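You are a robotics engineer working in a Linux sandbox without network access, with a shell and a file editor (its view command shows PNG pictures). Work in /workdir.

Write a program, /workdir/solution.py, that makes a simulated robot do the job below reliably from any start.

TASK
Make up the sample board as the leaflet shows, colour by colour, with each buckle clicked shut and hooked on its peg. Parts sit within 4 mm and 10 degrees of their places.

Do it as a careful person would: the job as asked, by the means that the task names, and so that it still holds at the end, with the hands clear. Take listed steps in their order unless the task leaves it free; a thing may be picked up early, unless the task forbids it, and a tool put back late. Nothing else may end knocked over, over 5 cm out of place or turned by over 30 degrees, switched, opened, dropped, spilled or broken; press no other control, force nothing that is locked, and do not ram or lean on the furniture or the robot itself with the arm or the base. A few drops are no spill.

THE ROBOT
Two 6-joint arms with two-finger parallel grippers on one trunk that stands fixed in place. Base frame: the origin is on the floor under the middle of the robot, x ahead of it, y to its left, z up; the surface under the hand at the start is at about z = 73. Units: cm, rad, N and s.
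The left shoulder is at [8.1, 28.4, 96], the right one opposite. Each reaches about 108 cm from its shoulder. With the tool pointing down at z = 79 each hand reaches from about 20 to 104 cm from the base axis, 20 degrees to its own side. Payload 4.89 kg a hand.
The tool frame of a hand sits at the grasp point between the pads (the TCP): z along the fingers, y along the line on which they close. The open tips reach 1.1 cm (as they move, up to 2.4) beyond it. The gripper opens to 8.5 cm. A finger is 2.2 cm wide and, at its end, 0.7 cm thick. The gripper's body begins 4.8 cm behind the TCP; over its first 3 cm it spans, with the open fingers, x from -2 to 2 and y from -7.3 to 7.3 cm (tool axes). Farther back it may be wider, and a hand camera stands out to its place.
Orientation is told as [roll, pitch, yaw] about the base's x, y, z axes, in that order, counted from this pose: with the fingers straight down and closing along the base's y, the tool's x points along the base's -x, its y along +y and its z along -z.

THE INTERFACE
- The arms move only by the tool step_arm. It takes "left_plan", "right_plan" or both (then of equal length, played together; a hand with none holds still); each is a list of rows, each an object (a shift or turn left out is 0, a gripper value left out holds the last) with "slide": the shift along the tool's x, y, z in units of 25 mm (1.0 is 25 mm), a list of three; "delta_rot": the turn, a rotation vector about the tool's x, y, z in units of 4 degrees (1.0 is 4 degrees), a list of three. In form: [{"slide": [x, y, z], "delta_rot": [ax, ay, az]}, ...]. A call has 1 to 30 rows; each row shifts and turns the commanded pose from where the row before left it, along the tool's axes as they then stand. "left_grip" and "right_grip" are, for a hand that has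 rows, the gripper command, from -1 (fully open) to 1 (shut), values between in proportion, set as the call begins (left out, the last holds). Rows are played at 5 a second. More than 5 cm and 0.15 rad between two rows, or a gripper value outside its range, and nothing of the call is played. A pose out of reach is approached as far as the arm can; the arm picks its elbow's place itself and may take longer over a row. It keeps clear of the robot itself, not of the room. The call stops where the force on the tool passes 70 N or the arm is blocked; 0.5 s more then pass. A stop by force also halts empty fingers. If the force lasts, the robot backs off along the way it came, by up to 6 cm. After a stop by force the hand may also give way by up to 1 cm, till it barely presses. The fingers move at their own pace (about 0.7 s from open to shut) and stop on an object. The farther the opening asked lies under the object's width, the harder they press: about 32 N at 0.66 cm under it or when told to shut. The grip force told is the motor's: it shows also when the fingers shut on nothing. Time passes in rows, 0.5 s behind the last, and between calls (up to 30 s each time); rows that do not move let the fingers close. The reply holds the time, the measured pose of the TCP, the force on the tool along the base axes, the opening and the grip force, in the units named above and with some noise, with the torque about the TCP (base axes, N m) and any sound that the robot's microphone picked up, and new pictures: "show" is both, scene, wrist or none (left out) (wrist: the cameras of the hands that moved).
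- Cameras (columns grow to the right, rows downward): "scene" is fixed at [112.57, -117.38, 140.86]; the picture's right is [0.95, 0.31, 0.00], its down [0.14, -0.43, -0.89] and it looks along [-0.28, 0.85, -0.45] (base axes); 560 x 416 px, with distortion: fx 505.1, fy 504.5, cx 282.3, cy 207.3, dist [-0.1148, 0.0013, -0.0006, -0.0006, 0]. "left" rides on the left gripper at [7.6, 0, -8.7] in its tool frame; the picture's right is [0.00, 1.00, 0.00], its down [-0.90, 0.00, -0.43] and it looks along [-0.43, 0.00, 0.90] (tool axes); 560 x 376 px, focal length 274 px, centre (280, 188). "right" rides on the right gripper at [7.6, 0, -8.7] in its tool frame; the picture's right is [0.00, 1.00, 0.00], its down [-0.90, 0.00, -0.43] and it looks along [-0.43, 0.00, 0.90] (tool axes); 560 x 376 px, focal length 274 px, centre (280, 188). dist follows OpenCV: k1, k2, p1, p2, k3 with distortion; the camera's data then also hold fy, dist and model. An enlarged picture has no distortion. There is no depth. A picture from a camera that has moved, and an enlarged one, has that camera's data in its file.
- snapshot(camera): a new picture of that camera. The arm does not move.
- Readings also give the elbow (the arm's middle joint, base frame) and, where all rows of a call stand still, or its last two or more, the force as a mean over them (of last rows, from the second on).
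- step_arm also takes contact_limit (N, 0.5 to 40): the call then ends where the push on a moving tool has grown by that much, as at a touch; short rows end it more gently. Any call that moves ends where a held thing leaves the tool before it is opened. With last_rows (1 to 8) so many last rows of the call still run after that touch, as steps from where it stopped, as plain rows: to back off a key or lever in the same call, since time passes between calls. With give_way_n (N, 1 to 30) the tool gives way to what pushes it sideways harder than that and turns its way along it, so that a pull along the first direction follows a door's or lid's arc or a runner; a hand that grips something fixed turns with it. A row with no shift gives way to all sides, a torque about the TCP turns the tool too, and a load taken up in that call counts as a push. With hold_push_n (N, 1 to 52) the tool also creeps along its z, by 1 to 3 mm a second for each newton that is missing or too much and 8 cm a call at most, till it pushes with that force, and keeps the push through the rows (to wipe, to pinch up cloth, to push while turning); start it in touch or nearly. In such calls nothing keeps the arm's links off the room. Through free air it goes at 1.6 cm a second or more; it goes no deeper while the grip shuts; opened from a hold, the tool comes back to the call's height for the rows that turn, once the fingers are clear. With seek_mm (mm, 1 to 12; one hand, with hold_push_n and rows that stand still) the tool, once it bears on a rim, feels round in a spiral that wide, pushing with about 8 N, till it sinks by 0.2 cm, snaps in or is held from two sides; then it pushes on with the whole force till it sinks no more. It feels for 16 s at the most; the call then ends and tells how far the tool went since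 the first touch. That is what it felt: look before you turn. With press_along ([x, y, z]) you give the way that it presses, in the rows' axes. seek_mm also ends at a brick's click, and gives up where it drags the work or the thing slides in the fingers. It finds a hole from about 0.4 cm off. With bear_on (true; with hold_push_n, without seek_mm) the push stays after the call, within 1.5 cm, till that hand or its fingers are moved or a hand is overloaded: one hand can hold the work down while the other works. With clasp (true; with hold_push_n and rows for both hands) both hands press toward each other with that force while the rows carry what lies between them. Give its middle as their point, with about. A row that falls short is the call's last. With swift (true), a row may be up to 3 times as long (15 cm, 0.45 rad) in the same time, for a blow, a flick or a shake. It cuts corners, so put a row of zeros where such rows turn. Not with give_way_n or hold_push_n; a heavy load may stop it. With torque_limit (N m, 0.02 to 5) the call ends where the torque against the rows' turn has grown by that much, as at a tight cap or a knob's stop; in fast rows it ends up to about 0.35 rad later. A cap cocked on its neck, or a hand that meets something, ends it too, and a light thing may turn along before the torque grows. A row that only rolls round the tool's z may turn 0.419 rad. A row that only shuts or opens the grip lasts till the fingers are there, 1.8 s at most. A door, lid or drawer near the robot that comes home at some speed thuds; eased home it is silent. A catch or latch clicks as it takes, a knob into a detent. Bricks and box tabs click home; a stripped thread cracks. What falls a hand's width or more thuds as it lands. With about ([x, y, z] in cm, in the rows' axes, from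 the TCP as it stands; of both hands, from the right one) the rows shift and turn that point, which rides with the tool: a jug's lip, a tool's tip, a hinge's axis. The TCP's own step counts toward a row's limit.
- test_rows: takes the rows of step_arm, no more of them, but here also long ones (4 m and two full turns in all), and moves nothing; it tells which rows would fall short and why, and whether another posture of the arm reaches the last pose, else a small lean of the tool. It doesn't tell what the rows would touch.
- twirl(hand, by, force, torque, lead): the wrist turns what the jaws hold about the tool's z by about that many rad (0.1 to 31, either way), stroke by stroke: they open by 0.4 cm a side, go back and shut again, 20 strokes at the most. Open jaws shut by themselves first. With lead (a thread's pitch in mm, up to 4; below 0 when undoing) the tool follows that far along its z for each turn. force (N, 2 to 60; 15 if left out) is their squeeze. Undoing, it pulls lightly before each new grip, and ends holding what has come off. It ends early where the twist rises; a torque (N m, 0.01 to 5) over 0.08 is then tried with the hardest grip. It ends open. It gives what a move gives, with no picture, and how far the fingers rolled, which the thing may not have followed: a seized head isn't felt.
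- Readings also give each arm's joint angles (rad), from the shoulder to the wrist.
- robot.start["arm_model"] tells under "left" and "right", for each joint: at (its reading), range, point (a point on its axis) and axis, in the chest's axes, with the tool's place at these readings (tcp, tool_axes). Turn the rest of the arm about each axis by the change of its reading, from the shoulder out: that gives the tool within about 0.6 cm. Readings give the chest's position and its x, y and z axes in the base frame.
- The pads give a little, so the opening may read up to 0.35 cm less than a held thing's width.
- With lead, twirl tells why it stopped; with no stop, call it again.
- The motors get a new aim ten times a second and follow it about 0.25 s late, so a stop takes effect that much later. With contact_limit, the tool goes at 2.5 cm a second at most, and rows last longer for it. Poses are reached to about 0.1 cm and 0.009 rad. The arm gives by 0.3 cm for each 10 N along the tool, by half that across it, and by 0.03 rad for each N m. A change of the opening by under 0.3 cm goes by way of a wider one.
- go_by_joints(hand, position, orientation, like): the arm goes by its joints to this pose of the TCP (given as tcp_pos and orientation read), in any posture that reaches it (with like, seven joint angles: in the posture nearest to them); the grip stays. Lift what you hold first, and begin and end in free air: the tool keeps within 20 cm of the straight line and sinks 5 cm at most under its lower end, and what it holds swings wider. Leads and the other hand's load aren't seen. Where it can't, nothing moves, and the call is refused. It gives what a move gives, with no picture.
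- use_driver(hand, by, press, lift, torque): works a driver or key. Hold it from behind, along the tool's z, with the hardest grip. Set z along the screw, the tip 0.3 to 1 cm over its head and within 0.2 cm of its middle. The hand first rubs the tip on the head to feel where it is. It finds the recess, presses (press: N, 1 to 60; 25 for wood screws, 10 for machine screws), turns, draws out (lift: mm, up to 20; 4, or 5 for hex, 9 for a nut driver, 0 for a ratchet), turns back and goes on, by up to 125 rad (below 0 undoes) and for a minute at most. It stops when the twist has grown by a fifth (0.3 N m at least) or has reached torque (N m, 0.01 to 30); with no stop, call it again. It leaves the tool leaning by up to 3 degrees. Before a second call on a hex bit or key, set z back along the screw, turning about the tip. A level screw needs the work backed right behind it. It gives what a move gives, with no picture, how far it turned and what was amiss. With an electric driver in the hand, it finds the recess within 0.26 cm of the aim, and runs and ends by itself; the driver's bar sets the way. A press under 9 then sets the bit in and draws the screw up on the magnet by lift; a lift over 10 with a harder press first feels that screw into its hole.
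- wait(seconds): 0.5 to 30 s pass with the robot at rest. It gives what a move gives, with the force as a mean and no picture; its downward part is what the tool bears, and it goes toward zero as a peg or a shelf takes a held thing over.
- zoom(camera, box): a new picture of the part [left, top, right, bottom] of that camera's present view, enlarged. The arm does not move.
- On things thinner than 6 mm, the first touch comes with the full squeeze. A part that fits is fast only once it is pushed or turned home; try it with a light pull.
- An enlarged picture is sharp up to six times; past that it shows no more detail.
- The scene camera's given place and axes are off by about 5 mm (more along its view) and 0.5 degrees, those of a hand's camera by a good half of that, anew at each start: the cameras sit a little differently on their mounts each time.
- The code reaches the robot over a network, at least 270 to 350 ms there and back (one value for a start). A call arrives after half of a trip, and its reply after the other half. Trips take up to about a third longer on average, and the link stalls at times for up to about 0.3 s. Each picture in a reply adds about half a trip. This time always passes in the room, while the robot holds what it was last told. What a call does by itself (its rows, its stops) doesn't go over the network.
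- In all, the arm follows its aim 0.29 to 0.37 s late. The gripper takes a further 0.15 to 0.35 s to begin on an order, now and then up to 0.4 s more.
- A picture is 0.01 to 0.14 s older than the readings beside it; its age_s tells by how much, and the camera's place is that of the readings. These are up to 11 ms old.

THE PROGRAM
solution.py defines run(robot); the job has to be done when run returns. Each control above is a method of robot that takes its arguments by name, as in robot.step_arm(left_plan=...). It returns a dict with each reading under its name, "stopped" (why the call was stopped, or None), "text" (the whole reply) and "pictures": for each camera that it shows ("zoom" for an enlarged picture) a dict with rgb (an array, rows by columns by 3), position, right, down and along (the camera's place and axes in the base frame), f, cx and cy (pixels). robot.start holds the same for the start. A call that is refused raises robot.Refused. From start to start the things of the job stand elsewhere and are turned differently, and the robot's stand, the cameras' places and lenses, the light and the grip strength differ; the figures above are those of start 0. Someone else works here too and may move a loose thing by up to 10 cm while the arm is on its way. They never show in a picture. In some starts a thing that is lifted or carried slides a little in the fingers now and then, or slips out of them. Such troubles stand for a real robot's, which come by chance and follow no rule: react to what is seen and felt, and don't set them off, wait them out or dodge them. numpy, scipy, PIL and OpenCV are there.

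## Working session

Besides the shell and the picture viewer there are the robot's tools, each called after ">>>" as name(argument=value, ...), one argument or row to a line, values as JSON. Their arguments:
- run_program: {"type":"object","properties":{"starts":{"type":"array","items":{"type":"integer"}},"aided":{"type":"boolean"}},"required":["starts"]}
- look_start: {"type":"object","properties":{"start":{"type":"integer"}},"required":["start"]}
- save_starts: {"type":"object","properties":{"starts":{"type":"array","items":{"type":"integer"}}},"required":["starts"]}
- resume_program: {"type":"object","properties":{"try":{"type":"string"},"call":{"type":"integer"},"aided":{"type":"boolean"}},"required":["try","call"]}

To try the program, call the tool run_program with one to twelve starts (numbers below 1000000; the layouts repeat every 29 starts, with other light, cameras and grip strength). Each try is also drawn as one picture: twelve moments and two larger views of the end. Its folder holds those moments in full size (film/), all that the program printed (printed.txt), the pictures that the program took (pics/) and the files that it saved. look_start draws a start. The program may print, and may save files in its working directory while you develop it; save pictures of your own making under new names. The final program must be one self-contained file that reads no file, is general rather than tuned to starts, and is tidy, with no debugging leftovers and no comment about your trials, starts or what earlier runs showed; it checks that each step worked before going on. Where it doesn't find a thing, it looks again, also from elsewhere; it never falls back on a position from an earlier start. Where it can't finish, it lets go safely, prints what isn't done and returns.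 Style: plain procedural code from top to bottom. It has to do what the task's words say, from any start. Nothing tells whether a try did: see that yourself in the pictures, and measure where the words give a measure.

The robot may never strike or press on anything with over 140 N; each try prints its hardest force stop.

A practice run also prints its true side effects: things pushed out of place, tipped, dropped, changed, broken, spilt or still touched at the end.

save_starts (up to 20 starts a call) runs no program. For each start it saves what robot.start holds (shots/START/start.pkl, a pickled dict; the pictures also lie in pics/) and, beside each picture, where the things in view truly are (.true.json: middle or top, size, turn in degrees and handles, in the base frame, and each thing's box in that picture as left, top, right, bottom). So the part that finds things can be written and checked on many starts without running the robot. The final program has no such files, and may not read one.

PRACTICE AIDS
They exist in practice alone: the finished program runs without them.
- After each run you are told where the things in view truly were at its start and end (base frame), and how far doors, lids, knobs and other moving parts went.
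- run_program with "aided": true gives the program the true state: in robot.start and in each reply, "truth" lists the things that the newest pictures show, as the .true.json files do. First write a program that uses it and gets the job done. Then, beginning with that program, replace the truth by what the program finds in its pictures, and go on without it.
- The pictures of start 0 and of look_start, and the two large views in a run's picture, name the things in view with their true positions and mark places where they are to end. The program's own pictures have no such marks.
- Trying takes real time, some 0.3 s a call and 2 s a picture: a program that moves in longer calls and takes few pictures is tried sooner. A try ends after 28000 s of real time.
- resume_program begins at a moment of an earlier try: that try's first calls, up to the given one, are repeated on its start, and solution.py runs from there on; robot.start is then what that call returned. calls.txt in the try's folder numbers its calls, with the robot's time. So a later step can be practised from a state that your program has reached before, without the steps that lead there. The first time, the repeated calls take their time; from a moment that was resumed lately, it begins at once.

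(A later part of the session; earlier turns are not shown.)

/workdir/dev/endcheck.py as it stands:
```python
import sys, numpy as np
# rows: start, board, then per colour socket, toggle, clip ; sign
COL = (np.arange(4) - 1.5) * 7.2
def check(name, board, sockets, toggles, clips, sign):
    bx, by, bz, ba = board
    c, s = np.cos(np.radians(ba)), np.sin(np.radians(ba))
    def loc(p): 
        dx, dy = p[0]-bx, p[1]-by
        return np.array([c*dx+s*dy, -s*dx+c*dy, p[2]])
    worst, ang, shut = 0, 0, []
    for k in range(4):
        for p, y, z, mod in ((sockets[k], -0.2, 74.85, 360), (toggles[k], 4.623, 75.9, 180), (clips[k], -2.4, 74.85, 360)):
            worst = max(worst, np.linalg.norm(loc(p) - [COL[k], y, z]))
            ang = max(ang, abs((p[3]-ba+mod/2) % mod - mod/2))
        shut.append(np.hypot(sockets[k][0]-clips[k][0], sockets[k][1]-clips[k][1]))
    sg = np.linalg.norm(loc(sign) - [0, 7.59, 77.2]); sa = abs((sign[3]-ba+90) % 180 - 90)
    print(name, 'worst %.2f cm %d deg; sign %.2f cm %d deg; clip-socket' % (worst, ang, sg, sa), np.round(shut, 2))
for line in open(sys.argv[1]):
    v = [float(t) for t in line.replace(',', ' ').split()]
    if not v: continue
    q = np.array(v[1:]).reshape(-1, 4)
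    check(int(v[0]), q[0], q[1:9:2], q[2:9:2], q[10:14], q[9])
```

>>> run_program(
  starts=[312,313,314,315,316,319,320,321,322,323,324,325],
)

```text
start 312: the program ran to its end; ended at 905 s after 416 calls; force stops 0; side effects: none; picture: runs/027_start312/film.png
truly, at the start (base frame, cm): sample board middle [83.9, -8.7, 74.2], turned -44.0 degrees; red buckle socket middle [107.0, -31.2, 73.6], turned -34.0 degrees; red cord toggle middle [84.8, 7.3, 74.7], turned -73.0 degrees; yellow buckle socket middle [75.7, 12.3, 73.6], turned -89.0 degrees; yellow cord toggle middle [74.1, -17.6, 74.7], turned -115.0 degrees; green buckle socket middle [109.0, -17.5, 73.6], turned -71.0 degrees; green cord toggle middle [77.5, -23.7, 74.7], turned 80.0 degrees; black buckle socket middle [64.2, 13.1, 73.6], turned -9.0 degrees; black cord toggle middle [99.7, -19.1, 74.7], turned -66.0 degrees; blue sign middle [69.7, 27.2, 76.5], turned -9.0 degrees; red buckle clip middle [67.5, 5.2, 73.6], turned -59.0 degrees; yellow buckle clip middle [96.0, -25.5, 73.6], turned -32.0 degrees; green buckle clip middle [54.7, 5.0, 73.6], turned -60.0 degrees; black buckle clip middle [83.9, -30.2, 73.6], turned -79.0 degrees; sign rest middle [69.7, 27.2, 73.7], turned -9.0 degrees; green webbing roll middle [84.4, 38.4, 76.7], turned 45.0 degrees
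truly, at the end (base frame, cm): sample board middle [84.0, -8.6, 74.2], turned -44.0 degrees; red buckle socket middle [76.2, -1.2, 74.9], turned -44.0 degrees; red cord toggle middle [79.5, 2.2, 75.9], turned 135.0 degrees; yellow buckle socket middle [81.4, -6.2, 74.8], turned -44.0 degrees; yellow cord toggle middle [84.7, -2.7, 75.9], turned -45.0 degrees; green buckle socket middle [86.5, -11.2, 74.9], turned -44.0 degrees; green cord toggle middle [89.9, -7.8, 75.9], turned -44.0 degrees; black buckle socket middle [91.7, -16.2, 74.9], turned -44.0 degrees; black cord toggle middle [95.0, -12.8, 75.9], turned -44.0 degrees; blue sign middle [89.3, -3.2, 77.2], turned -44.0 degrees; red buckle clip middle [74.6, -2.8, 74.9], turned -44.0 degrees; yellow buckle clip middle [79.8, -7.8, 74.8], turned -44.0 degrees; green buckle clip middle [84.9, -12.7, 74.9], turned -44.0 degrees; black buckle clip middle [90.1, -17.8, 74.9], turned -44.0 degrees
The board is made up.

start 313: the program ran to its end; ended at 941 s after 463 calls; force stops 0; side effects: none; picture: runs/027_start313/film.png
truly, at the start (base frame, cm): sample board middle [88.7, -12.4, 74.2], turned -47.0 degrees; red buckle socket middle [105.2, -38.4, 73.6], turned -54.0 degrees; red cord toggle middle [107.4, -19.5, 74.7], turned -60.0 degrees; yellow buckle socket middle [68.1, -3.6, 73.6], turned -47.0 degrees; yellow cord toggle middle [77.6, -26.4, 74.7], turned -84.0 degrees; green buckle socket middle [105.0, -28.0, 73.6], turned -39.0 degrees; green cord toggle middle [81.9, -28.4, 74.7], turned -38.0 degrees; black buckle socket middle [72.9, 4.6, 73.6], turned -72.0 degrees; black cord toggle middle [83.1, -32.5, 74.7], turned -130.0 degrees; blue sign middle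 [67.7, 15.2, 76.5], turned -19.0 degrees; red buckle clip middle [65.5, -13.0, 73.6], turned -83.0 degrees; yellow buckle clip middle [97.6, -33.2, 73.6], turned -20.0 degrees; green buckle clip middle [57.1, -4.4, 73.6], turned -55.0 degrees; black buckle clip middle [88.9, -41.4, 73.6], turned -68.0 degrees; sign rest middle [67.7, 15.2, 73.7], turned -19.0 degrees; green webbing roll middle [84.4, 31.3, 76.7], turned 45.0 degrees
truly, at the end (base frame, cm): sample board middle [88.9, -12.2, 74.2], turned -47.0 degrees; red buckle socket middle [81.4, -4.4, 74.9], turned -47.0 degrees; red cord toggle middle [85.0, -1.2, 75.9], turned -48.0 degrees; yellow buckle socket middle [86.4, -9.7, 74.9], turned -47.0 degrees; yellow cord toggle middle [89.8, -6.4, 75.9], turned -49.0 degrees; green buckle socket middle [91.2, -14.9, 74.9], turned -47.0 degrees; green cord toggle middle [94.7, -11.8, 75.9], turned 132.0 degrees; black buckle socket middle [96.2, -20.3, 74.8], turned -47.0 degrees; black cord toggle middle [99.6, -17.0, 75.9], turned -47.0 degrees; blue sign middle [94.5, -7.1, 77.2], turned -47.0 degrees; red buckle clip middle [79.8, -5.9, 74.9], turned -47.0 degrees; yellow buckle clip middle [84.7, -11.2, 74.9], turned -47.0 degrees; green buckle clip middle [89.5, -16.4, 74.9], turned -47.0 degrees; black buckle clip middle [94.6, -21.8, 74.8], turned -47.0 degrees
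the red socket does not go into its place
The board is made up.

start 314: the program ran to its end; ended at 948 s after 452 calls; force stops 0; side effects: none; picture: runs/027_start314/film.png
truly, at the start (base frame, cm): sample board middle [80.7, -7.8, 74.2], turned -42.0 degrees; red buckle socket middle [107.8, -33.2, 73.6], turned -5.0 degrees; red cord toggle middle [56.8, -14.3, 74.7], turned -116.0 degrees; yellow buckle socket middle [77.3, 17.0, 73.6], turned -41.0 degrees; yellow cord toggle middle [62.2, -16.4, 74.7], turned 162.0 degrees; green buckle socket middle [102.7, -23.5, 73.6], turned -33.0 degrees; green cord toggle middle [78.1, -24.4, 74.7], turned 107.0 degrees; black buckle socket middle [70.9, 10.7, 73.6], turned -35.0 degrees; black cord toggle middle [61.7, -11.0, 74.7], turned 137.0 degrees; blue sign middle [70.4, 27.3, 76.5], turned 21.0 degrees; red buckle clip middle [61.7, 1.7, 73.6], turned -45.0 degrees; yellow buckle clip middle [94.7, -27.3, 73.6], turned -35.0 degrees; green buckle clip middle [54.1, -3.1, 73.6], turned -59.0 degrees; black buckle clip middle [85.1, -37.4, 73.6], turned -88.0 degrees; sign rest middle [70.4, 27.3, 73.7], turned 21.0 degrees; green webbing roll middle [80.8, 34.8, 76.7], turned 45.0 degrees
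truly, at the end (base frame, cm): sample board middle [81.0, -7.5, 74.2], turned -42.0 degrees; red buckle socket middle [73.0, -0.4, 74.8], turned -42.0 degrees; red cord toggle middle [76.2, 3.1, 75.9], turned -44.0 degrees; yellow buckle socket middle [78.2, -5.3, 74.8], turned -42.0 degrees; yellow cord toggle middle [81.4, -1.7, 75.9], turned 136.0 degrees; green buckle socket middle [83.5, -10.0, 74.9], turned -43.0 degrees; green cord toggle middle [86.7, -6.5, 75.9], turned -44.0 degrees; black buckle socket middle [88.9, -15.0, 74.8], turned -42.0 degrees; black cord toggle middle [92.1, -11.4, 75.9], turned -43.0 degrees; blue sign middle [86.1, -2.0, 77.2], turned -42.0 degrees; red buckle clip middle [71.5, -2.1, 74.8], turned -42.0 degrees; yellow buckle clip middle [76.7, -7.0, 74.8], turned -42.0 degrees; green buckle clip middle [82.0, -11.7, 74.9], turned -43.0 degrees; black buckle clip middle [87.4, -16.7, 74.8], turned -42.0 degrees
The board is made up.

start 315: the program ran to its end; ended at 1103 s after 513 calls; force stops 0; side effects: none; picture: runs/027_start315/film.png
truly, at the start (base frame, cm): sample board middle [76.4, -12.9, 74.2], turned -49.0 degrees; red buckle socket middle [101.2, -36.8, 73.6], turned -13.0 degrees; red cord toggle middle [75.4, -34.0, 74.7], turned -53.0 degrees; yellow buckle socket middle [65.3, 9.9, 73.6], turned -42.0 degrees; yellow cord toggle middle [80.8, 3.3, 74.7], turned -154.0 degrees; green buckle socket middle [102.6, -21.1, 73.6], turned -17.0 degrees; green cord toggle middle [64.6, -26.5, 74.7], turned -42.0 degrees; black buckle socket middle [47.4, 6.8, 73.6], turned -20.0 degrees; black cord toggle middle [65.1, 1.8, 74.7], turned 115.0 degrees; blue sign middle [69.1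, 20.6, 76.5], turned 12.0 degrees; red buckle clip middle [57.6, -0.9, 73.6], turned -62.0 degrees; yellow buckle clip middle [90.8, -33.1, 73.6], turned -45.0 degrees; green buckle clip middle [50.6, -12.2, 73.6], turned -68.0 degrees; black buckle clip middle [82.8, -39.7, 73.6], turned -60.0 degrees; sign rest middle [69.1, 20.6, 73.7], turned 12.0 degrees; green webbing roll middle [77.3, 31.3, 76.7], turned 45.0 degrees
truly, at the end (base frame, cm): sample board middle [76.6, -12.8, 74.2], turned -49.0 degrees; red buckle socket middle [69.2, -4.8, 74.8], turned -49.0 degrees; red cord toggle middle [72.9, -1.6, 75.9], turned -50.0 degrees; yellow buckle socket middle [74.0, -10.1, 74.9], turned -49.0 degrees; yellow cord toggle middle [77.6, -7.0, 75.9], turned 131.0 degrees; green buckle socket middle [78.8, -15.6, 74.8], turned -49.0 degrees; green cord toggle middle [82.4, -12.4, 75.9], turned -50.0 degrees; black buckle socket middle [83.5, -20.9, 74.9], turned -49.0 degrees; black cord toggle middle [87.2, -17.8, 75.9], turned 129.0 degrees; blue sign middle [82.3, -7.7, 77.2], turned -48.0 degrees; red buckle clip middle [67.6, -6.2, 74.8], turned -49.0 degrees; yellow buckle clip middle [72.3, -11.6, 74.9], turned -49.0 degrees; green buckle clip middle [77.1, -17.0, 74.8], turned -49.0 degrees; black buckle clip middle [81.8, -22.4, 74.9], turned -49.0 degrees
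the black toggle does not go into its place
The board is made up.

start 316: the program ran to its end; ended at 1312 s after 634 calls; force stops 0; side effects: none; picture: runs/027_start316/film.png
truly, at the start (base frame, cm): sample board middle [82.5, -8.8, 74.2], turned -38.0 degrees; red buckle socket middle [101.9, -37.6, 73.6], turned -53.0 degrees; red cord toggle middle [71.8, -20.2, 74.7], turned -21.0 degrees; yellow buckle socket middle [69.4, 12.1, 73.6], turned -43.0 degrees; yellow cord toggle middle [64.8, -14.3, 74.7], turned 46.0 degrees; green buckle socket middle [102.3, -21.3, 73.6], turned -72.0 degrees; green cord toggle middle [42.0, 4.9, 74.7], turned 145.0 degrees; black buckle socket middle [53.5, 12.7, 73.6], turned -41.0 degrees; black cord toggle middle [51.4, -9.5, 74.7], turned -166.0 degrees; blue sign middle [66.6, 23.3, 76.5], turned -6.0 degrees; red buckle clip middle [64.3, 3.0, 73.6], turned -26.0 degrees; yellow buckle clip middle [93.8, -28.1, 73.6], turned -16.0 degrees; green buckle clip middle [53.2, 0.7, 73.6], turned -55.0 degrees; black buckle clip middle [83.2, -36.3, 73.6], turned -55.0 degrees; sign rest middle [66.6, 23.3, 73.7], turned -6.0 degrees; green webbing roll middle [80.8, 34.8, 76.7], turned 45.0 degrees
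truly, at the end (base frame, cm): sample board middle [82.8, -8.3, 74.2], turned -37.0 degrees; red buckle socket middle [74.1, -1.8, 74.9], turned -37.0 degrees; red cord toggle middle [77.0, 1.9, 75.9], turned 141.0 degrees; yellow buckle socket middle [79.8, -6.3, 74.9], turned -37.0 degrees; yellow cord toggle middle [82.8, -2.5, 75.9], turned -38.0 degrees; green buckle socket middle [85.5, -10.6, 74.8], turned -38.0 degrees; green cord toggle middle [88.4, -6.8, 75.9], turned -40.0 degrees; black buckle socket middle [91.3, -15.1, 74.8], turned -38.0 degrees; black cord toggle middle [94.1, -11.2, 75.9], turned -37.0 degrees; blue sign middle [87.5, -2.3, 77.2], turned 143.0 degrees; red buckle clip middle [72.8, -3.6, 74.9], turned -37.0 degrees; yellow buckle clip middle [78.5, -8.1, 74.9], turned -37.0 degrees; green buckle clip middle [84.1, -12.3, 74.8], turned -38.0 degrees; black buckle clip middle [89.9, -16.8, 74.8], turned -38.0 degrees
stopped in row 12 (right hand): the held thing left the tool; the commanded pose is now the measured one
the green toggle has slipped out of the fingers
the blue sign does not go into its place
The board is made up.

start 319: the program ran to its end; ended at 1197 s after 527 calls; force stops 0; side effects: none; picture: runs/027_start319/film.png
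truly, at the start (base frame, cm): sample board middle [86.1, -3.4, 74.2], turned -47.0 degrees; red buckle socket middle [105.7, -31.5, 73.6], turned -60.0 degrees; red cord toggle middle [81.3, -22.1, 74.7], turned -133.0 degrees; yellow buckle socket middle [64.8, 8.7, 73.6], turned -55.0 degrees; yellow cord toggle middle [76.9, -23.2, 74.7], turned -127.0 degrees; green buckle socket middle [107.3, -22.4, 73.6], turned -58.0 degrees; green cord toggle middle [54.5, 18.4, 74.7], turned -88.0 degrees; black buckle socket middle [63.9, 20.1, 73.6], turned -25.0 degrees; black cord toggle middle [94.4, -34.2, 74.7], turned 27.0 degrees; blue sign middle [75.8, 27.3, 76.5], turned 20.0 degrees; red buckle clip middle [66.1, -6.7, 73.6], turned -21.0 degrees; yellow buckle clip middle [86.5, -25.5, 73.6], turned -30.0 degrees; green buckle clip middle [56.2, 1.5, 73.6], turned -65.0 degrees; black buckle clip middle [96.6, -26.9, 73.6], turned -35.0 degrees; sign rest middle [75.8, 27.3, 73.7], turned 20.0 degrees; green webbing roll middle [84.4, 38.4, 76.7], turned 45.0 degrees
truly, at the end (base frame, cm): sample board middle [86.2, -3.3, 74.2], turned -48.0 degrees; red buckle socket middle [78.9, 4.5, 74.8], turned -47.0 degrees; red cord toggle middle [82.3, 7.7, 75.9], turned 132.0 degrees; yellow buckle socket middle [83.7, -0.8, 74.9], turned -47.0 degrees; yellow cord toggle middle [87.2, 2.5, 75.9], turned 133.0 degrees; green buckle socket middle [88.6, -6.1, 74.9], turned -48.0 degrees; green cord toggle middle [92.0, -2.9, 75.9], turned -47.0 degrees; black buckle socket middle [93.4, -11.4, 74.9], turned -48.0 degrees; black cord toggle middle [96.9, -8.2, 75.9], turned -50.0 degrees; blue sign middle [91.8, 1.8, 77.2], turned 132.0 degrees; red buckle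 clip middle [77.2, 3.0, 74.8], turned -47.0 degrees; yellow buckle clip middle [82.0, -2.3, 74.9], turned -47.0 degrees; green buckle clip middle [86.9, -7.6, 74.9], turned -48.0 degrees; black buckle clip middle [91.8, -12.9, 74.9], turned -48.0 degrees
the red toggle does not go into its place
stopped in row 8 (right hand): the held thing left the tool; the commanded pose is now the measured one
the yellow toggle has slipped out of the fingers
The board is made up.

start 320: the program ran to its end; ended at 1077 s after 492 calls; force stops 0; side effects: none; picture: runs/027_start320/film.png
truly, at the start (base frame, cm): sample board middle [78.3, -13.7, 74.2], turned -34.0 degrees; red buckle socket middle [105.1, -29.1, 73.6], turned -38.0 degrees; red cord toggle middle [98.4, -24.4, 74.7], turned 66.0 degrees; yellow buckle socket middle [71.2, 10.0, 73.6], turned -85.0 degrees; yellow cord toggle middle [73.1, -31.1, 74.7], turned 142.0 degrees; green buckle socket middle [102.2, -19.1, 73.6], turned -43.0 degrees; green cord toggle middle [56.7, -15.1, 74.7], turned 28.0 degrees; black buckle socket middle [45.1, 4.3, 73.6], turned -66.0 degrees; black cord toggle middle [87.1, -1.8, 74.7], turned -143.0 degrees; blue sign middle [65.9, 20.1, 76.5], turned 13.0 degrees; red buckle clip middle [59.5, -1.2, 73.6], turned -46.0 degrees; yellow buckle clip middle [90.2, -32.8, 73.6], turned -35.0 degrees; green buckle clip middle [50.5, -7.8, 73.6], turned -33.0 degrees; black buckle clip middle [76.6, -36.5, 73.6], turned -52.0 degrees; sign rest middle [65.9, 20.1, 73.7], turned 13.0 degrees; green webbing roll middle [77.3, 31.3, 76.7], turned 45.0 degrees
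truly, at the end (base frame, cm): sample board middle [78.4, -13.5, 74.2], turned -33.0 degrees; red buckle socket middle [69.3, -7.8, 74.9], turned -34.0 degrees; red cord toggle middle [71.9, -3.7, 75.9], turned -33.0 degrees; yellow buckle socket middle [75.3, -11.7, 74.8], turned -33.0 degrees; yellow cord toggle middle [77.9, -7.6, 75.9], turned 146.0 degrees; green buckle socket middle [81.3, -15.6, 74.9], turned -34.0 degrees; green cord toggle middle [83.9, -11.6, 75.9], turned 146.0 degrees; black buckle socket middle [87.3, -19.5, 74.8], turned -34.0 degrees; black cord toggle middle [90.0, -15.5, 75.9], turned 146.0 degrees; blue sign middle [82.5, -7.2, 77.2], turned -33.0 degrees; red buckle clip middle [68.0, -9.6, 74.9], turned -34.0 degrees; yellow buckle clip middle [74.1, -13.5, 74.8], turned -33.0 degrees; green buckle clip middle [80.0, -17.4, 74.9], turned -34.0 degrees; black buckle clip middle [86.1, -21.3, 74.8], turned -34.0 degrees
the black clip does not go into its place
The board is made up.

start 321: the program ran to its end; ended at 959 s after 454 calls; force stops 0; side effects: none; picture: runs/027_start321/film.png
truly, at the start (base frame, cm): sample board middle [76.7, -13.2, 74.2], turned -36.0 degrees; red buckle socket middle [100.1, -38.0, 73.6], turned -30.0 degrees; red cord toggle middle [56.4, -14.3, 74.7], turned -38.0 degrees; yellow buckle socket middle [67.1, 9.8, 73.6], turned -32.0 degrees; yellow cord toggle middle [85.6, -46.4, 74.7], turned 42.0 degrees; green buckle socket middle [97.6, -25.6, 73.6], turned -83.0 degrees; green cord toggle middle [68.8, -34.6, 74.7], turned -76.0 degrees; black buckle socket middle [57.4, 14.2, 73.6], turned -13.0 degrees; black cord toggle middle [46.6, 0.9, 74.7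], turned 29.0 degrees; blue sign middle [73.5, 16.3, 76.5], turned -3.0 degrees; red buckle clip middle [57.6, 1.1, 73.6], turned -62.0 degrees; yellow buckle clip middle [89.6, -32.8, 73.6], turned -43.0 degrees; green buckle clip middle [48.8, -8.3, 73.6], turned -64.0 degrees; black buckle clip middle [80.5, -41.1, 73.6], turned -86.0 degrees; sign rest middle [73.5, 16.3, 73.7], turned -3.0 degrees; green webbing roll middle [77.3, 31.3, 76.7], turned 45.0 degrees
truly, at the end (base frame, cm): sample board middle [76.8, -13.1, 74.2], turned -36.0 degrees; red buckle socket middle [68.0, -7.0, 74.9], turned -36.0 degrees; red cord toggle middle [70.7, -3.1, 75.9], turned -37.0 degrees; yellow buckle socket middle [73.7, -11.1, 74.9], turned -36.0 degrees; yellow cord toggle middle [76.5, -7.4, 75.9], turned -35.0 degrees; green buckle socket middle [79.7, -15.4, 74.9], turned -35.0 degrees; green cord toggle middle [82.5, -11.5, 75.9], turned -37.0 degrees; black buckle socket middle [85.4, -19.5, 74.9], turned -36.0 degrees; black cord toggle middle [88.2, -15.8, 75.9], turned -36.0 degrees; blue sign middle [81.2, -6.9, 77.2], turned -36.0 degrees; red buckle clip middle [66.7, -8.8, 74.9], turned -36.0 degrees; yellow buckle clip middle [72.4, -12.9, 74.9], turned -36.0 degrees; green buckle clip middle [78.4, -17.2, 74.9], turned -35.0 degrees; black buckle clip middle [84.1, -21.3, 74.9], turned -36.0 degrees
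the green toggle is not where it should be
The board is made up.

start 322: the program ran to its end; ended at 837 s after 405 calls; force stops 0; side effects: none; picture: runs/027_start322/film.png
truly, at the start (base frame, cm): sample board middle [74.5, 48.5, 74.2], turned 7.0 degrees; red buckle socket middle [106.8, 53.5, 73.6], turned 39.0 degrees; red cord toggle middle [70.7, 31.6, 74.7], turned -106.0 degrees; yellow buckle socket middle [52.3, 56.4, 73.6], turned -4.0 degrees; yellow cord toggle middle [51.9, 41.2, 74.7], turned 81.0 degrees; green buckle socket middle [96.8, 58.3, 73.6], turned 6.0 degrees; green cord toggle middle [39.6, 31.1, 74.7], turned 109.0 degrees; black buckle socket middle [37.0, 50.1, 73.6], turned 12.0 degrees; black cord toggle middle [47.7, 50.3, 74.7], turned -143.0 degrees; blue sign middle [41.9, 60.2, 76.5], turned 59.0 degrees; red buckle clip middle [53.8, 47.7, 73.6], turned -7.0 degrees; yellow buckle clip middle [95.4, 47.1, 73.6], turned 8.0 degrees; green buckle clip middle [50.5, 32.0, 73.6], turned 36.0 degrees; black buckle clip middle [98.0, 32.4, 73.6], turned 11.0 degrees; sign rest middle [41.9, 60.2, 73.7], turned 59.0 degrees; green webbing roll middle [42.5, 81.8, 76.7], turned 90.0 degrees
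truly, at the end (base frame, cm): sample board middle [74.4, 48.8, 74.2], turned 7.0 degrees; red buckle socket middle [63.8, 47.3, 74.8], turned 7.0 degrees; red cord toggle middle [63.2, 52.0, 75.9], turned 8.0 degrees; yellow buckle socket middle [70.9, 48.2, 74.9], turned 7.0 degrees; yellow cord toggle middle [70.2, 53.0, 75.9], turned 5.0 degrees; green buckle socket middle [78.0, 49.0, 74.9], turned 6.0 degrees; green cord toggle middle [77.4, 53.7, 75.9], turned -174.0 degrees; black buckle socket middle [85.2, 49.9, 74.8], turned 7.0 degrees; black cord toggle middle [84.7, 54.7, 75.9], turned 8.0 degrees; blue sign middle [73.6, 56.3, 77.2], turned 7.0 degrees; red buckle clip middle [64.1, 45.1, 74.8], turned 7.0 degrees; yellow buckle clip middle [71.2, 46.0, 74.9], turned 7.0 degrees; green buckle clip middle [78.2, 46.8, 74.9], turned 6.0 degrees; black buckle clip middle [85.4, 47.7, 74.8], turned 7.0 degrees; sign rest middle [41.9, 60.2, 73.7], turned 59.0 degrees
The board is made up.

start 323: the program ran to its end; ended at 877 s after 419 calls; force stops 0; side effects: none; picture: runs/027_start323/film.png
truly, at the start (base frame, cm): sample board middle [83.3, -15.5, 74.2], turned -37.0 degrees; red buckle socket middle [108.4, -36.9, 73.6], turned -45.0 degrees; red cord toggle middle [68.5, -25.4, 74.7], turned 58.0 degrees; yellow buckle socket middle [76.7, 7.0, 73.6], turned -56.0 degrees; yellow cord toggle middle [89.6, -37.8, 74.7], turned -142.0 degrees; green buckle socket middle [106.9, -22.6, 73.6], turned -51.0 degrees; green cord toggle middle [64.5, 12.8, 74.7], turned -118.0 degrees; black buckle socket middle [61.3, 7.5, 73.6], turned -48.0 degrees; black cord toggle middle [81.2, -38.7, 74.7], turned 98.0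 degrees; blue sign middle [69.9, 17.0, 76.5], turned -12.0 degrees; red buckle clip middle [64.4, -1.0, 73.6], turned -59.0 degrees; yellow buckle clip middle [97.5, -31.0, 73.6], turned -28.0 degrees; green buckle clip middle [54.4, -9.1, 73.6], turned -39.0 degrees; black buckle clip middle [93.2, -42.4, 73.6], turned -46.0 degrees; sign rest middle [69.9, 17.0, 73.7], turned -12.0 degrees; green webbing roll middle [84.4, 31.3, 76.7], turned 45.0 degrees
truly, at the end (base frame, cm): sample board middle [83.5, -15.2, 74.2], turned -37.0 degrees; red buckle socket middle [74.8, -8.9, 74.8], turned -36.0 degrees; red cord toggle middle [77.6, -5.0, 75.9], turned 145.0 degrees; yellow buckle socket middle [80.6, -13.2, 74.9], turned -37.0 degrees; yellow cord toggle middle [83.4, -9.4, 75.9], turned 143.0 degrees; green buckle socket middle [86.3, -17.5, 74.9], turned -37.0 degrees; green cord toggle middle [89.2, -13.7, 75.9], turned 143.0 degrees; black buckle socket middle [92.1, -21.7, 74.8], turned -37.0 degrees; black cord toggle middle [95.0, -18.0, 75.9], turned -37.0 degrees; blue sign middle [88.0, -9.1, 77.2], turned 143.0 degrees; red buckle clip middle [73.5, -10.7, 74.8], turned -36.0 degrees; yellow buckle clip middle [79.3, -15.0, 74.9], turned -37.0 degrees; green buckle clip middle [85.0, -19.2, 74.9], turned -37.0 degrees; black buckle clip middle [90.7, -23.5, 74.9], turned -37.0 degrees
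The board is made up.

start 324: the program ran to its end; ended at 1360 s after 653 calls; force stops 0; side effects: none; picture: runs/027_start324/film.png
truly, at the start (base frame, cm): sample board middle [82.2, -19.1, 74.2], turned -44.0 degrees; red buckle socket middle [101.3, -44.8, 73.6], turned -46.0 degrees; red cord toggle middle [84.9, -42.5, 74.7], turned -175.0 degrees; yellow buckle socket middle [68.7, -3.3, 73.6], turned -75.0 degrees; yellow cord toggle middle [88.2, -5.7, 74.7], turned -177.0 degrees; green buckle socket middle [105.4, -26.9, 73.6], turned -49.0 degrees; green cord toggle middle [83.6, -37.9, 74.7], turned -118.0 degrees; black buckle socket middle [60.7, 8.7, 73.6], turned -27.0 degrees; black cord toggle middle [61.7, -27.5, 74.7], turned -36.0 degrees; blue sign middle [68.7, 19.1, 76.5], turned 27.0 degrees; red buckle clip middle [57.9, -17.7, 73.6], turned -57.0 degrees; yellow buckle clip middle [95.2, -35.1, 73.6], turned -42.0 degrees; green buckle clip middle [54.3, -7.0, 73.6], turned -19.0 degrees; black buckle clip middle [91.1, -46.7, 73.6], turned -67.0 degrees; sign rest middle [68.7, 19.1, 73.7], turned 27.0 degrees; green webbing roll middle [80.8, 27.8, 76.7], turned 45.0 degrees
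truly, at the end (base frame, cm): sample board middle [82.6, -18.7, 74.2], turned -43.0 degrees; red buckle socket middle [74.5, -11.5, 74.8], turned -42.0 degrees; red cord toggle middle [77.7, -8.0, 75.9], turned 136.0 degrees; yellow buckle socket middle [79.9, -16.4, 74.9], turned -43.0 degrees; yellow cord toggle middle [83.0, -12.9, 75.9], turned 136.0 degrees; green buckle socket middle [85.0, -21.3, 74.9], turned -43.0 degrees; green cord toggle middle [88.3, -17.8, 75.9], turned -44.0 degrees; black buckle socket middle [90.5, -26.1, 74.9], turned -43.0 degrees; black cord toggle middle [93.7, -22.7, 75.9], turned -44.0 degrees; blue sign middle [87.7, -13.1, 77.2], turned -43.0 degrees; red buckle clip middle [73.0, -13.2, 74.8], turned -42.0 degrees; yellow buckle clip middle [78.4, -18.0, 74.9], turned -43.0 degrees; green buckle clip middle [83.5, -22.9, 74.9], turned -43.0 degrees; black buckle clip middle [89.0, -27.8, 74.9], turned -43.0 degrees
the black clip does not go into its place
the black toggle does not go into its place
the yellow toggle does not go into its place
The board is made up.

start 325: the program ran to its end; ended at 1122 s after 570 calls; force stops 0; side effects: none; picture: runs/027_start325/film.png
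truly, at the start (base frame, cm): sample board middle [74.7, 45.5, 74.2], turned -3.0 degrees; red buckle socket middle [105.1, 47.9, 73.6], turned -15.0 degrees; red cord toggle middle [91.1, 25.1, 74.7], turned 144.0 degrees; yellow buckle socket middle [52.1, 50.0, 73.6], turned 12.0 degrees; yellow cord toggle middle [75.5, 58.0, 74.7], turned 139.0 degrees; green buckle socket middle [98.5, 55.8, 73.6], turned -17.0 degrees; green cord toggle middle [55.9, 26.0, 74.7], turned -75.0 degrees; black buckle socket middle [39.1, 43.4, 73.6], turned 41.0 degrees; black cord toggle middle [79.3, 25.9, 74.7], turned -80.0 degrees; blue sign middle [38.8, 54.7, 76.5], turned 60.0 degrees; red buckle clip middle [50.4, 40.5, 73.6], turned 10.0 degrees; yellow buckle clip middle [97.1, 39.1, 73.6], turned 0.0 degrees; green buckle clip middle [46.9, 30.1, 73.6], turned -16.0 degrees; black buckle clip middle [98.5, 28.1, 73.6], turned -4.0 degrees; sign rest middle [38.8, 54.7, 73.7], turned 60.0 degrees; green webbing roll middle [42.5, 76.8, 76.7], turned 90.0 degrees
truly, at the end (base frame, cm): sample board middle [74.7, 45.7, 74.2], turned -3.0 degrees; red buckle socket middle [63.8, 46.0, 74.9], turned -3.0 degrees; red cord toggle middle [64.2, 50.8, 75.9], turned 177.0 degrees; yellow buckle socket middle [71.2, 45.6, 74.8], turned -2.0 degrees; yellow cord toggle middle [71.3, 50.4, 75.9], turned -4.0 degrees; green buckle socket middle [78.2, 45.3, 74.9], turned -2.0 degrees; green cord toggle middle [78.5, 50.2, 75.9], turned -4.0 degrees; black buckle socket middle [85.4, 45.0, 74.9], turned -3.0 degrees; black cord toggle middle [85.7, 49.7, 75.9], turned -4.0 degrees; blue sign middle [75.0, 53.2, 77.2], turned -3.0 degrees; red buckle clip middle [63.7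, 43.8, 74.9], turned -3.0 degrees; yellow buckle clip middle [71.1, 43.4, 74.8], turned -2.0 degrees; green buckle clip middle [78.2, 43.1, 74.9], turned -2.0 degrees; black buckle clip middle [85.3, 42.8, 74.9], turned -3.0 degrees; sign rest middle [38.8, 54.7, 73.7], turned 60.0 degrees; green webbing roll middle [42.5, 76.8, 76.7], turned 90.0 degrees
the black socket does not go into its place
stopped in row 13 (left hand): the held thing left the tool; the commanded pose is now the measured one
the blue sign has slipped out of the fingers
The board is made up.
```

```bash
cd /workdir; cat > /tmp/e27.txt <<'E'
312 84.0,-8.6,74.2,-44 76.2,-1.2,74.9,-44 79.5,2.2,75.9,135 81.4,-6.2,74.8,-44 84.7,-2.7,75.9,-45 86.5,-11.2,74.9,-44 89.9,-7.8,75.9,-44 91.7,-16.2,74.9,-44 95.0,-12.8,75.9,-44 89.3,-3.2,77.2,-44 74.6,-2.8,74.9,-44 79.8,-7.8,74.8,-44 84.9,-12.7,74.9,-44 90.1,-17.8,74.9,-44
313 88.9,-12.2,74.2,-47 81.4,-4.4,74.9,-47 85.0,-1.2,75.9,-48 86.4,-9.7,74.9,-47 89.8,-6.4,75.9,-49 91.2,-14.9,74.9,-47 94.7,-11.8,75.9,132 96.2,-20.3,74.8,-47 99.6,-17.0,75.9,-47 94.5,-7.1,77.2,-47 79.8,-5.9,74.9,-47 84.7,-11.2,74.9,-47 89.5,-16.4,74.9,-47 94.6,-21.8,74.8,-47
314 81.0,-7.5,74.2,-42 73.0,-0.4,74.8,-42 76.2,3.1,75.9,-44 78.2,-5.3,74.8,-42 81.4,-1.7,75.9,136 83.5,-10.0,74.9,-43 86.7,-6.5,75.9,-44 88.9,-15.0,74.8,-42 92.1,-11.4,75.9,-43 86.1,-2.0,77.2,-42 71.5,-2.1,74.8,-42 76.7,-7.0,74.8,-42 82.0,-11.7,74.9,-43 87.4,-16.7,74.8,-42
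315 76.6,-12.8,74.2,-49 69.2,-4.8,74.8,-49 72.9,-1.6,75.9,-50 74.0,-10.1,74.9,-49 77.6,-7.0,75.9,131 78.8,-15.6,74.8,-49 82.4,-12.4,75.9,-50 83.5,-20.9,74.9,-49 87.2,-17.8,75.9,129 82.3,-7.7,77.2,-48 67.6,-6.2,74.8,-49 72.3,-11.6,74.9,-49 77.1,-17.0,74.8,-49 81.8,-22.4,74.9,-49
316 82.8,-8.3,74.2,-37 74.1,-1.8,74.9,-37 77.0,1.9,75.9,141 79.8,-6.3,74.9,-37 82.8,-2.5,75.9,-38 85.5,-10.6,74.8,-38 88.4,-6.8,75.9,-40 91.3,-15.1,74.8,-38 94.1,-11.2,75.9,-37 87.5,-2.3,77.2,143 72.8,-3.6,74.9,-37 78.5,-8.1,74.9,-37 84.1,-12.3,74.8,-38 89.9,-16.8,74.8,-38
319 86.2,-3.3,74.2,-48 78.9,4.5,74.8,-47 82.3,7.7,75.9,132 83.7,-0.8,74.9,-47 87.2,2.5,75.9,133 88.6,-6.1,74.9,-48 92.0,-2.9,75.9,-47 93.4,-11.4,74.9,-48 96.9,-8.2,75.9,-50 91.8,1.8,77.2,132 77.2,3.0,74.8,-47 82.0,-2.3,74.9,-47 86.9,-7.6,74.9,-48 91.8,-12.9,74.9,-48
320 78.4,-13.5,74.2,-33 69.3,-7.8,74.9,-34 71.9,-3.7,75.9,-33 75.3,-11.7,74.8,-33 77.9,-7.6,75.9,146 81.3,-15.6,74.9,-34 83.9,-11.6,75.9,146 87.3,-19.5,74.8,-34 90.0,-15.5,75.9,146 82.5,-7.2,77.2,-33 68.0,-9.6,74.9,-34 74.1,-13.5,74.8,-33 80.0,-17.4,74.9,-34 86.1,-21.3,74.8,-34
321 76.8,-13.1,74.2,-36 68.0,-7.0,74.9,-36 70.7,-3.1,75.9,-37 73.7,-11.1,74.9,-36 76.5,-7.4,75.9,-35 79.7,-15.4,74.9,-35 82.5,-11.5,75.9,-37 85.4,-19.5,74.9,-36 88.2,-15.8,75.9,-36 81.2,-6.9,77.2,-36 66.7,-8.8,74.9,-36 72.4,-12.9,74.9,-36 78.4,-17.2,74.9,-35 84.1,-21.3,74.9,-36
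322 74.4,48.8,74.2,7 63.8,47.3,74.8,7 63.2,52.0,75.9,8 70.9,48.2,74.9,7 70.2,53.0,75.9,5 78.0,49.0,74.9,6 77.4,53.7,75.9,-174 85.2,49.9,74.8,7 84.7,54.7,75.9,8 73.6,56.3,77.2,7 64.1,45.1,74.8,7 71.2,46.0,74.9,7 78.2,46.8,74.9,6 85.4,47.7,74.8,7
323 83.5,-15.2,74.2,-37 74.8,-8.9,74.8,-36 77.6,-5.0,75.9,145 80.6,-13.2,74.9,-37 83.4,-9.4,75.9,143 86.3,-17.5,74.9,-37 89.2,-13.7,75.9,143 92.1,-21.7,74.8,-37 95.0,-18.0,75.9,-37 88.0,-9.1,77.2,143 73.5,-10.7,74.8,-36 79.3,-15.0,74.9,-37 85.0,-19.2,74.9,-37 90.7,-23.5,74.9,-37
324 82.6,-18.7,74.2,-43 74.5,-11.5,74.8,-42 77.7,-8.0,75.9,136 79.9,-16.4,74.9,-43 83.0,-12.9,75.9,136 85.0,-21.3,74.9,-43 88.3,-17.8,75.9,-44 90.5,-26.1,74.9,-43 93.7,-22.7,75.9,-44 87.7,-13.1,77.2,-43 73.0,-13.2,74.8,-42 78.4,-18.0,74.9,-43 83.5,-22.9,74.9,-43 89.0,-27.8,74.9,-43
325 74.7,45.7,74.2,-3 63.8,46.0,74.9,-3 64.2,50.8,75.9,177 71.2,45.6,74.8,-2 71.3,50.4,75.9,-4 78.2,45.3,74.9,-2 78.5,50.2,75.9,-4 85.4,45.0,74.9,-3 85.7,49.7,75.9,-4 75.0,53.2,77.2,-3 63.7,43.8,74.9,-3 71.1,43.4,74.8,-2 78.2,43.1,74.9,-2 85.3,42.8,74.9,-3
E
python3 dev/endcheck.py /tmp/e27.txt
```

```text
312 worst 0.14 cm 1 deg; sign 0.07 cm 0 deg; clip-socket [2.26 2.26 2.19 2.26]
313 worst 0.13 cm 2 deg; sign 0.09 cm 0 deg; clip-socket [2.19 2.27 2.27 2.19]
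314 worst 0.20 cm 2 deg; sign 0.14 cm 0 deg; clip-socket [2.27 2.27 2.27 2.27]
315 worst 0.19 cm 2 deg; sign 0.12 cm 1 deg; clip-socket [2.13 2.27 2.2  2.27]
316 worst 0.17 cm 3 deg; sign 0.15 cm 0 deg; clip-socket [2.22 2.22 2.2  2.2 ]
319 worst 0.17 cm 2 deg; sign 0.05 cm 0 deg; clip-socket [2.27 2.27 2.27 2.19]
320 worst 0.14 cm 1 deg; sign 0.07 cm 0 deg; clip-socket [2.22 2.16 2.22 2.16]
321 worst 0.19 cm 1 deg; sign 0.09 cm 0 deg; clip-socket [2.22 2.22 2.22 2.22]
322 worst 0.14 cm 2 deg; sign 0.13 cm 0 deg; clip-socket [2.22 2.22 2.21 2.21]
323 worst 0.19 cm 2 deg; sign 0.08 cm 0 deg; clip-socket [2.22 2.22 2.14 2.28]
324 worst 0.18 cm 1 deg; sign 0.09 cm 0 deg; clip-socket [2.27 2.19 2.19 2.27]
325 worst 0.16 cm 1 deg; sign 0.13 cm 0 deg; clip-socket [2.2 2.2 2.2 2.2]
```

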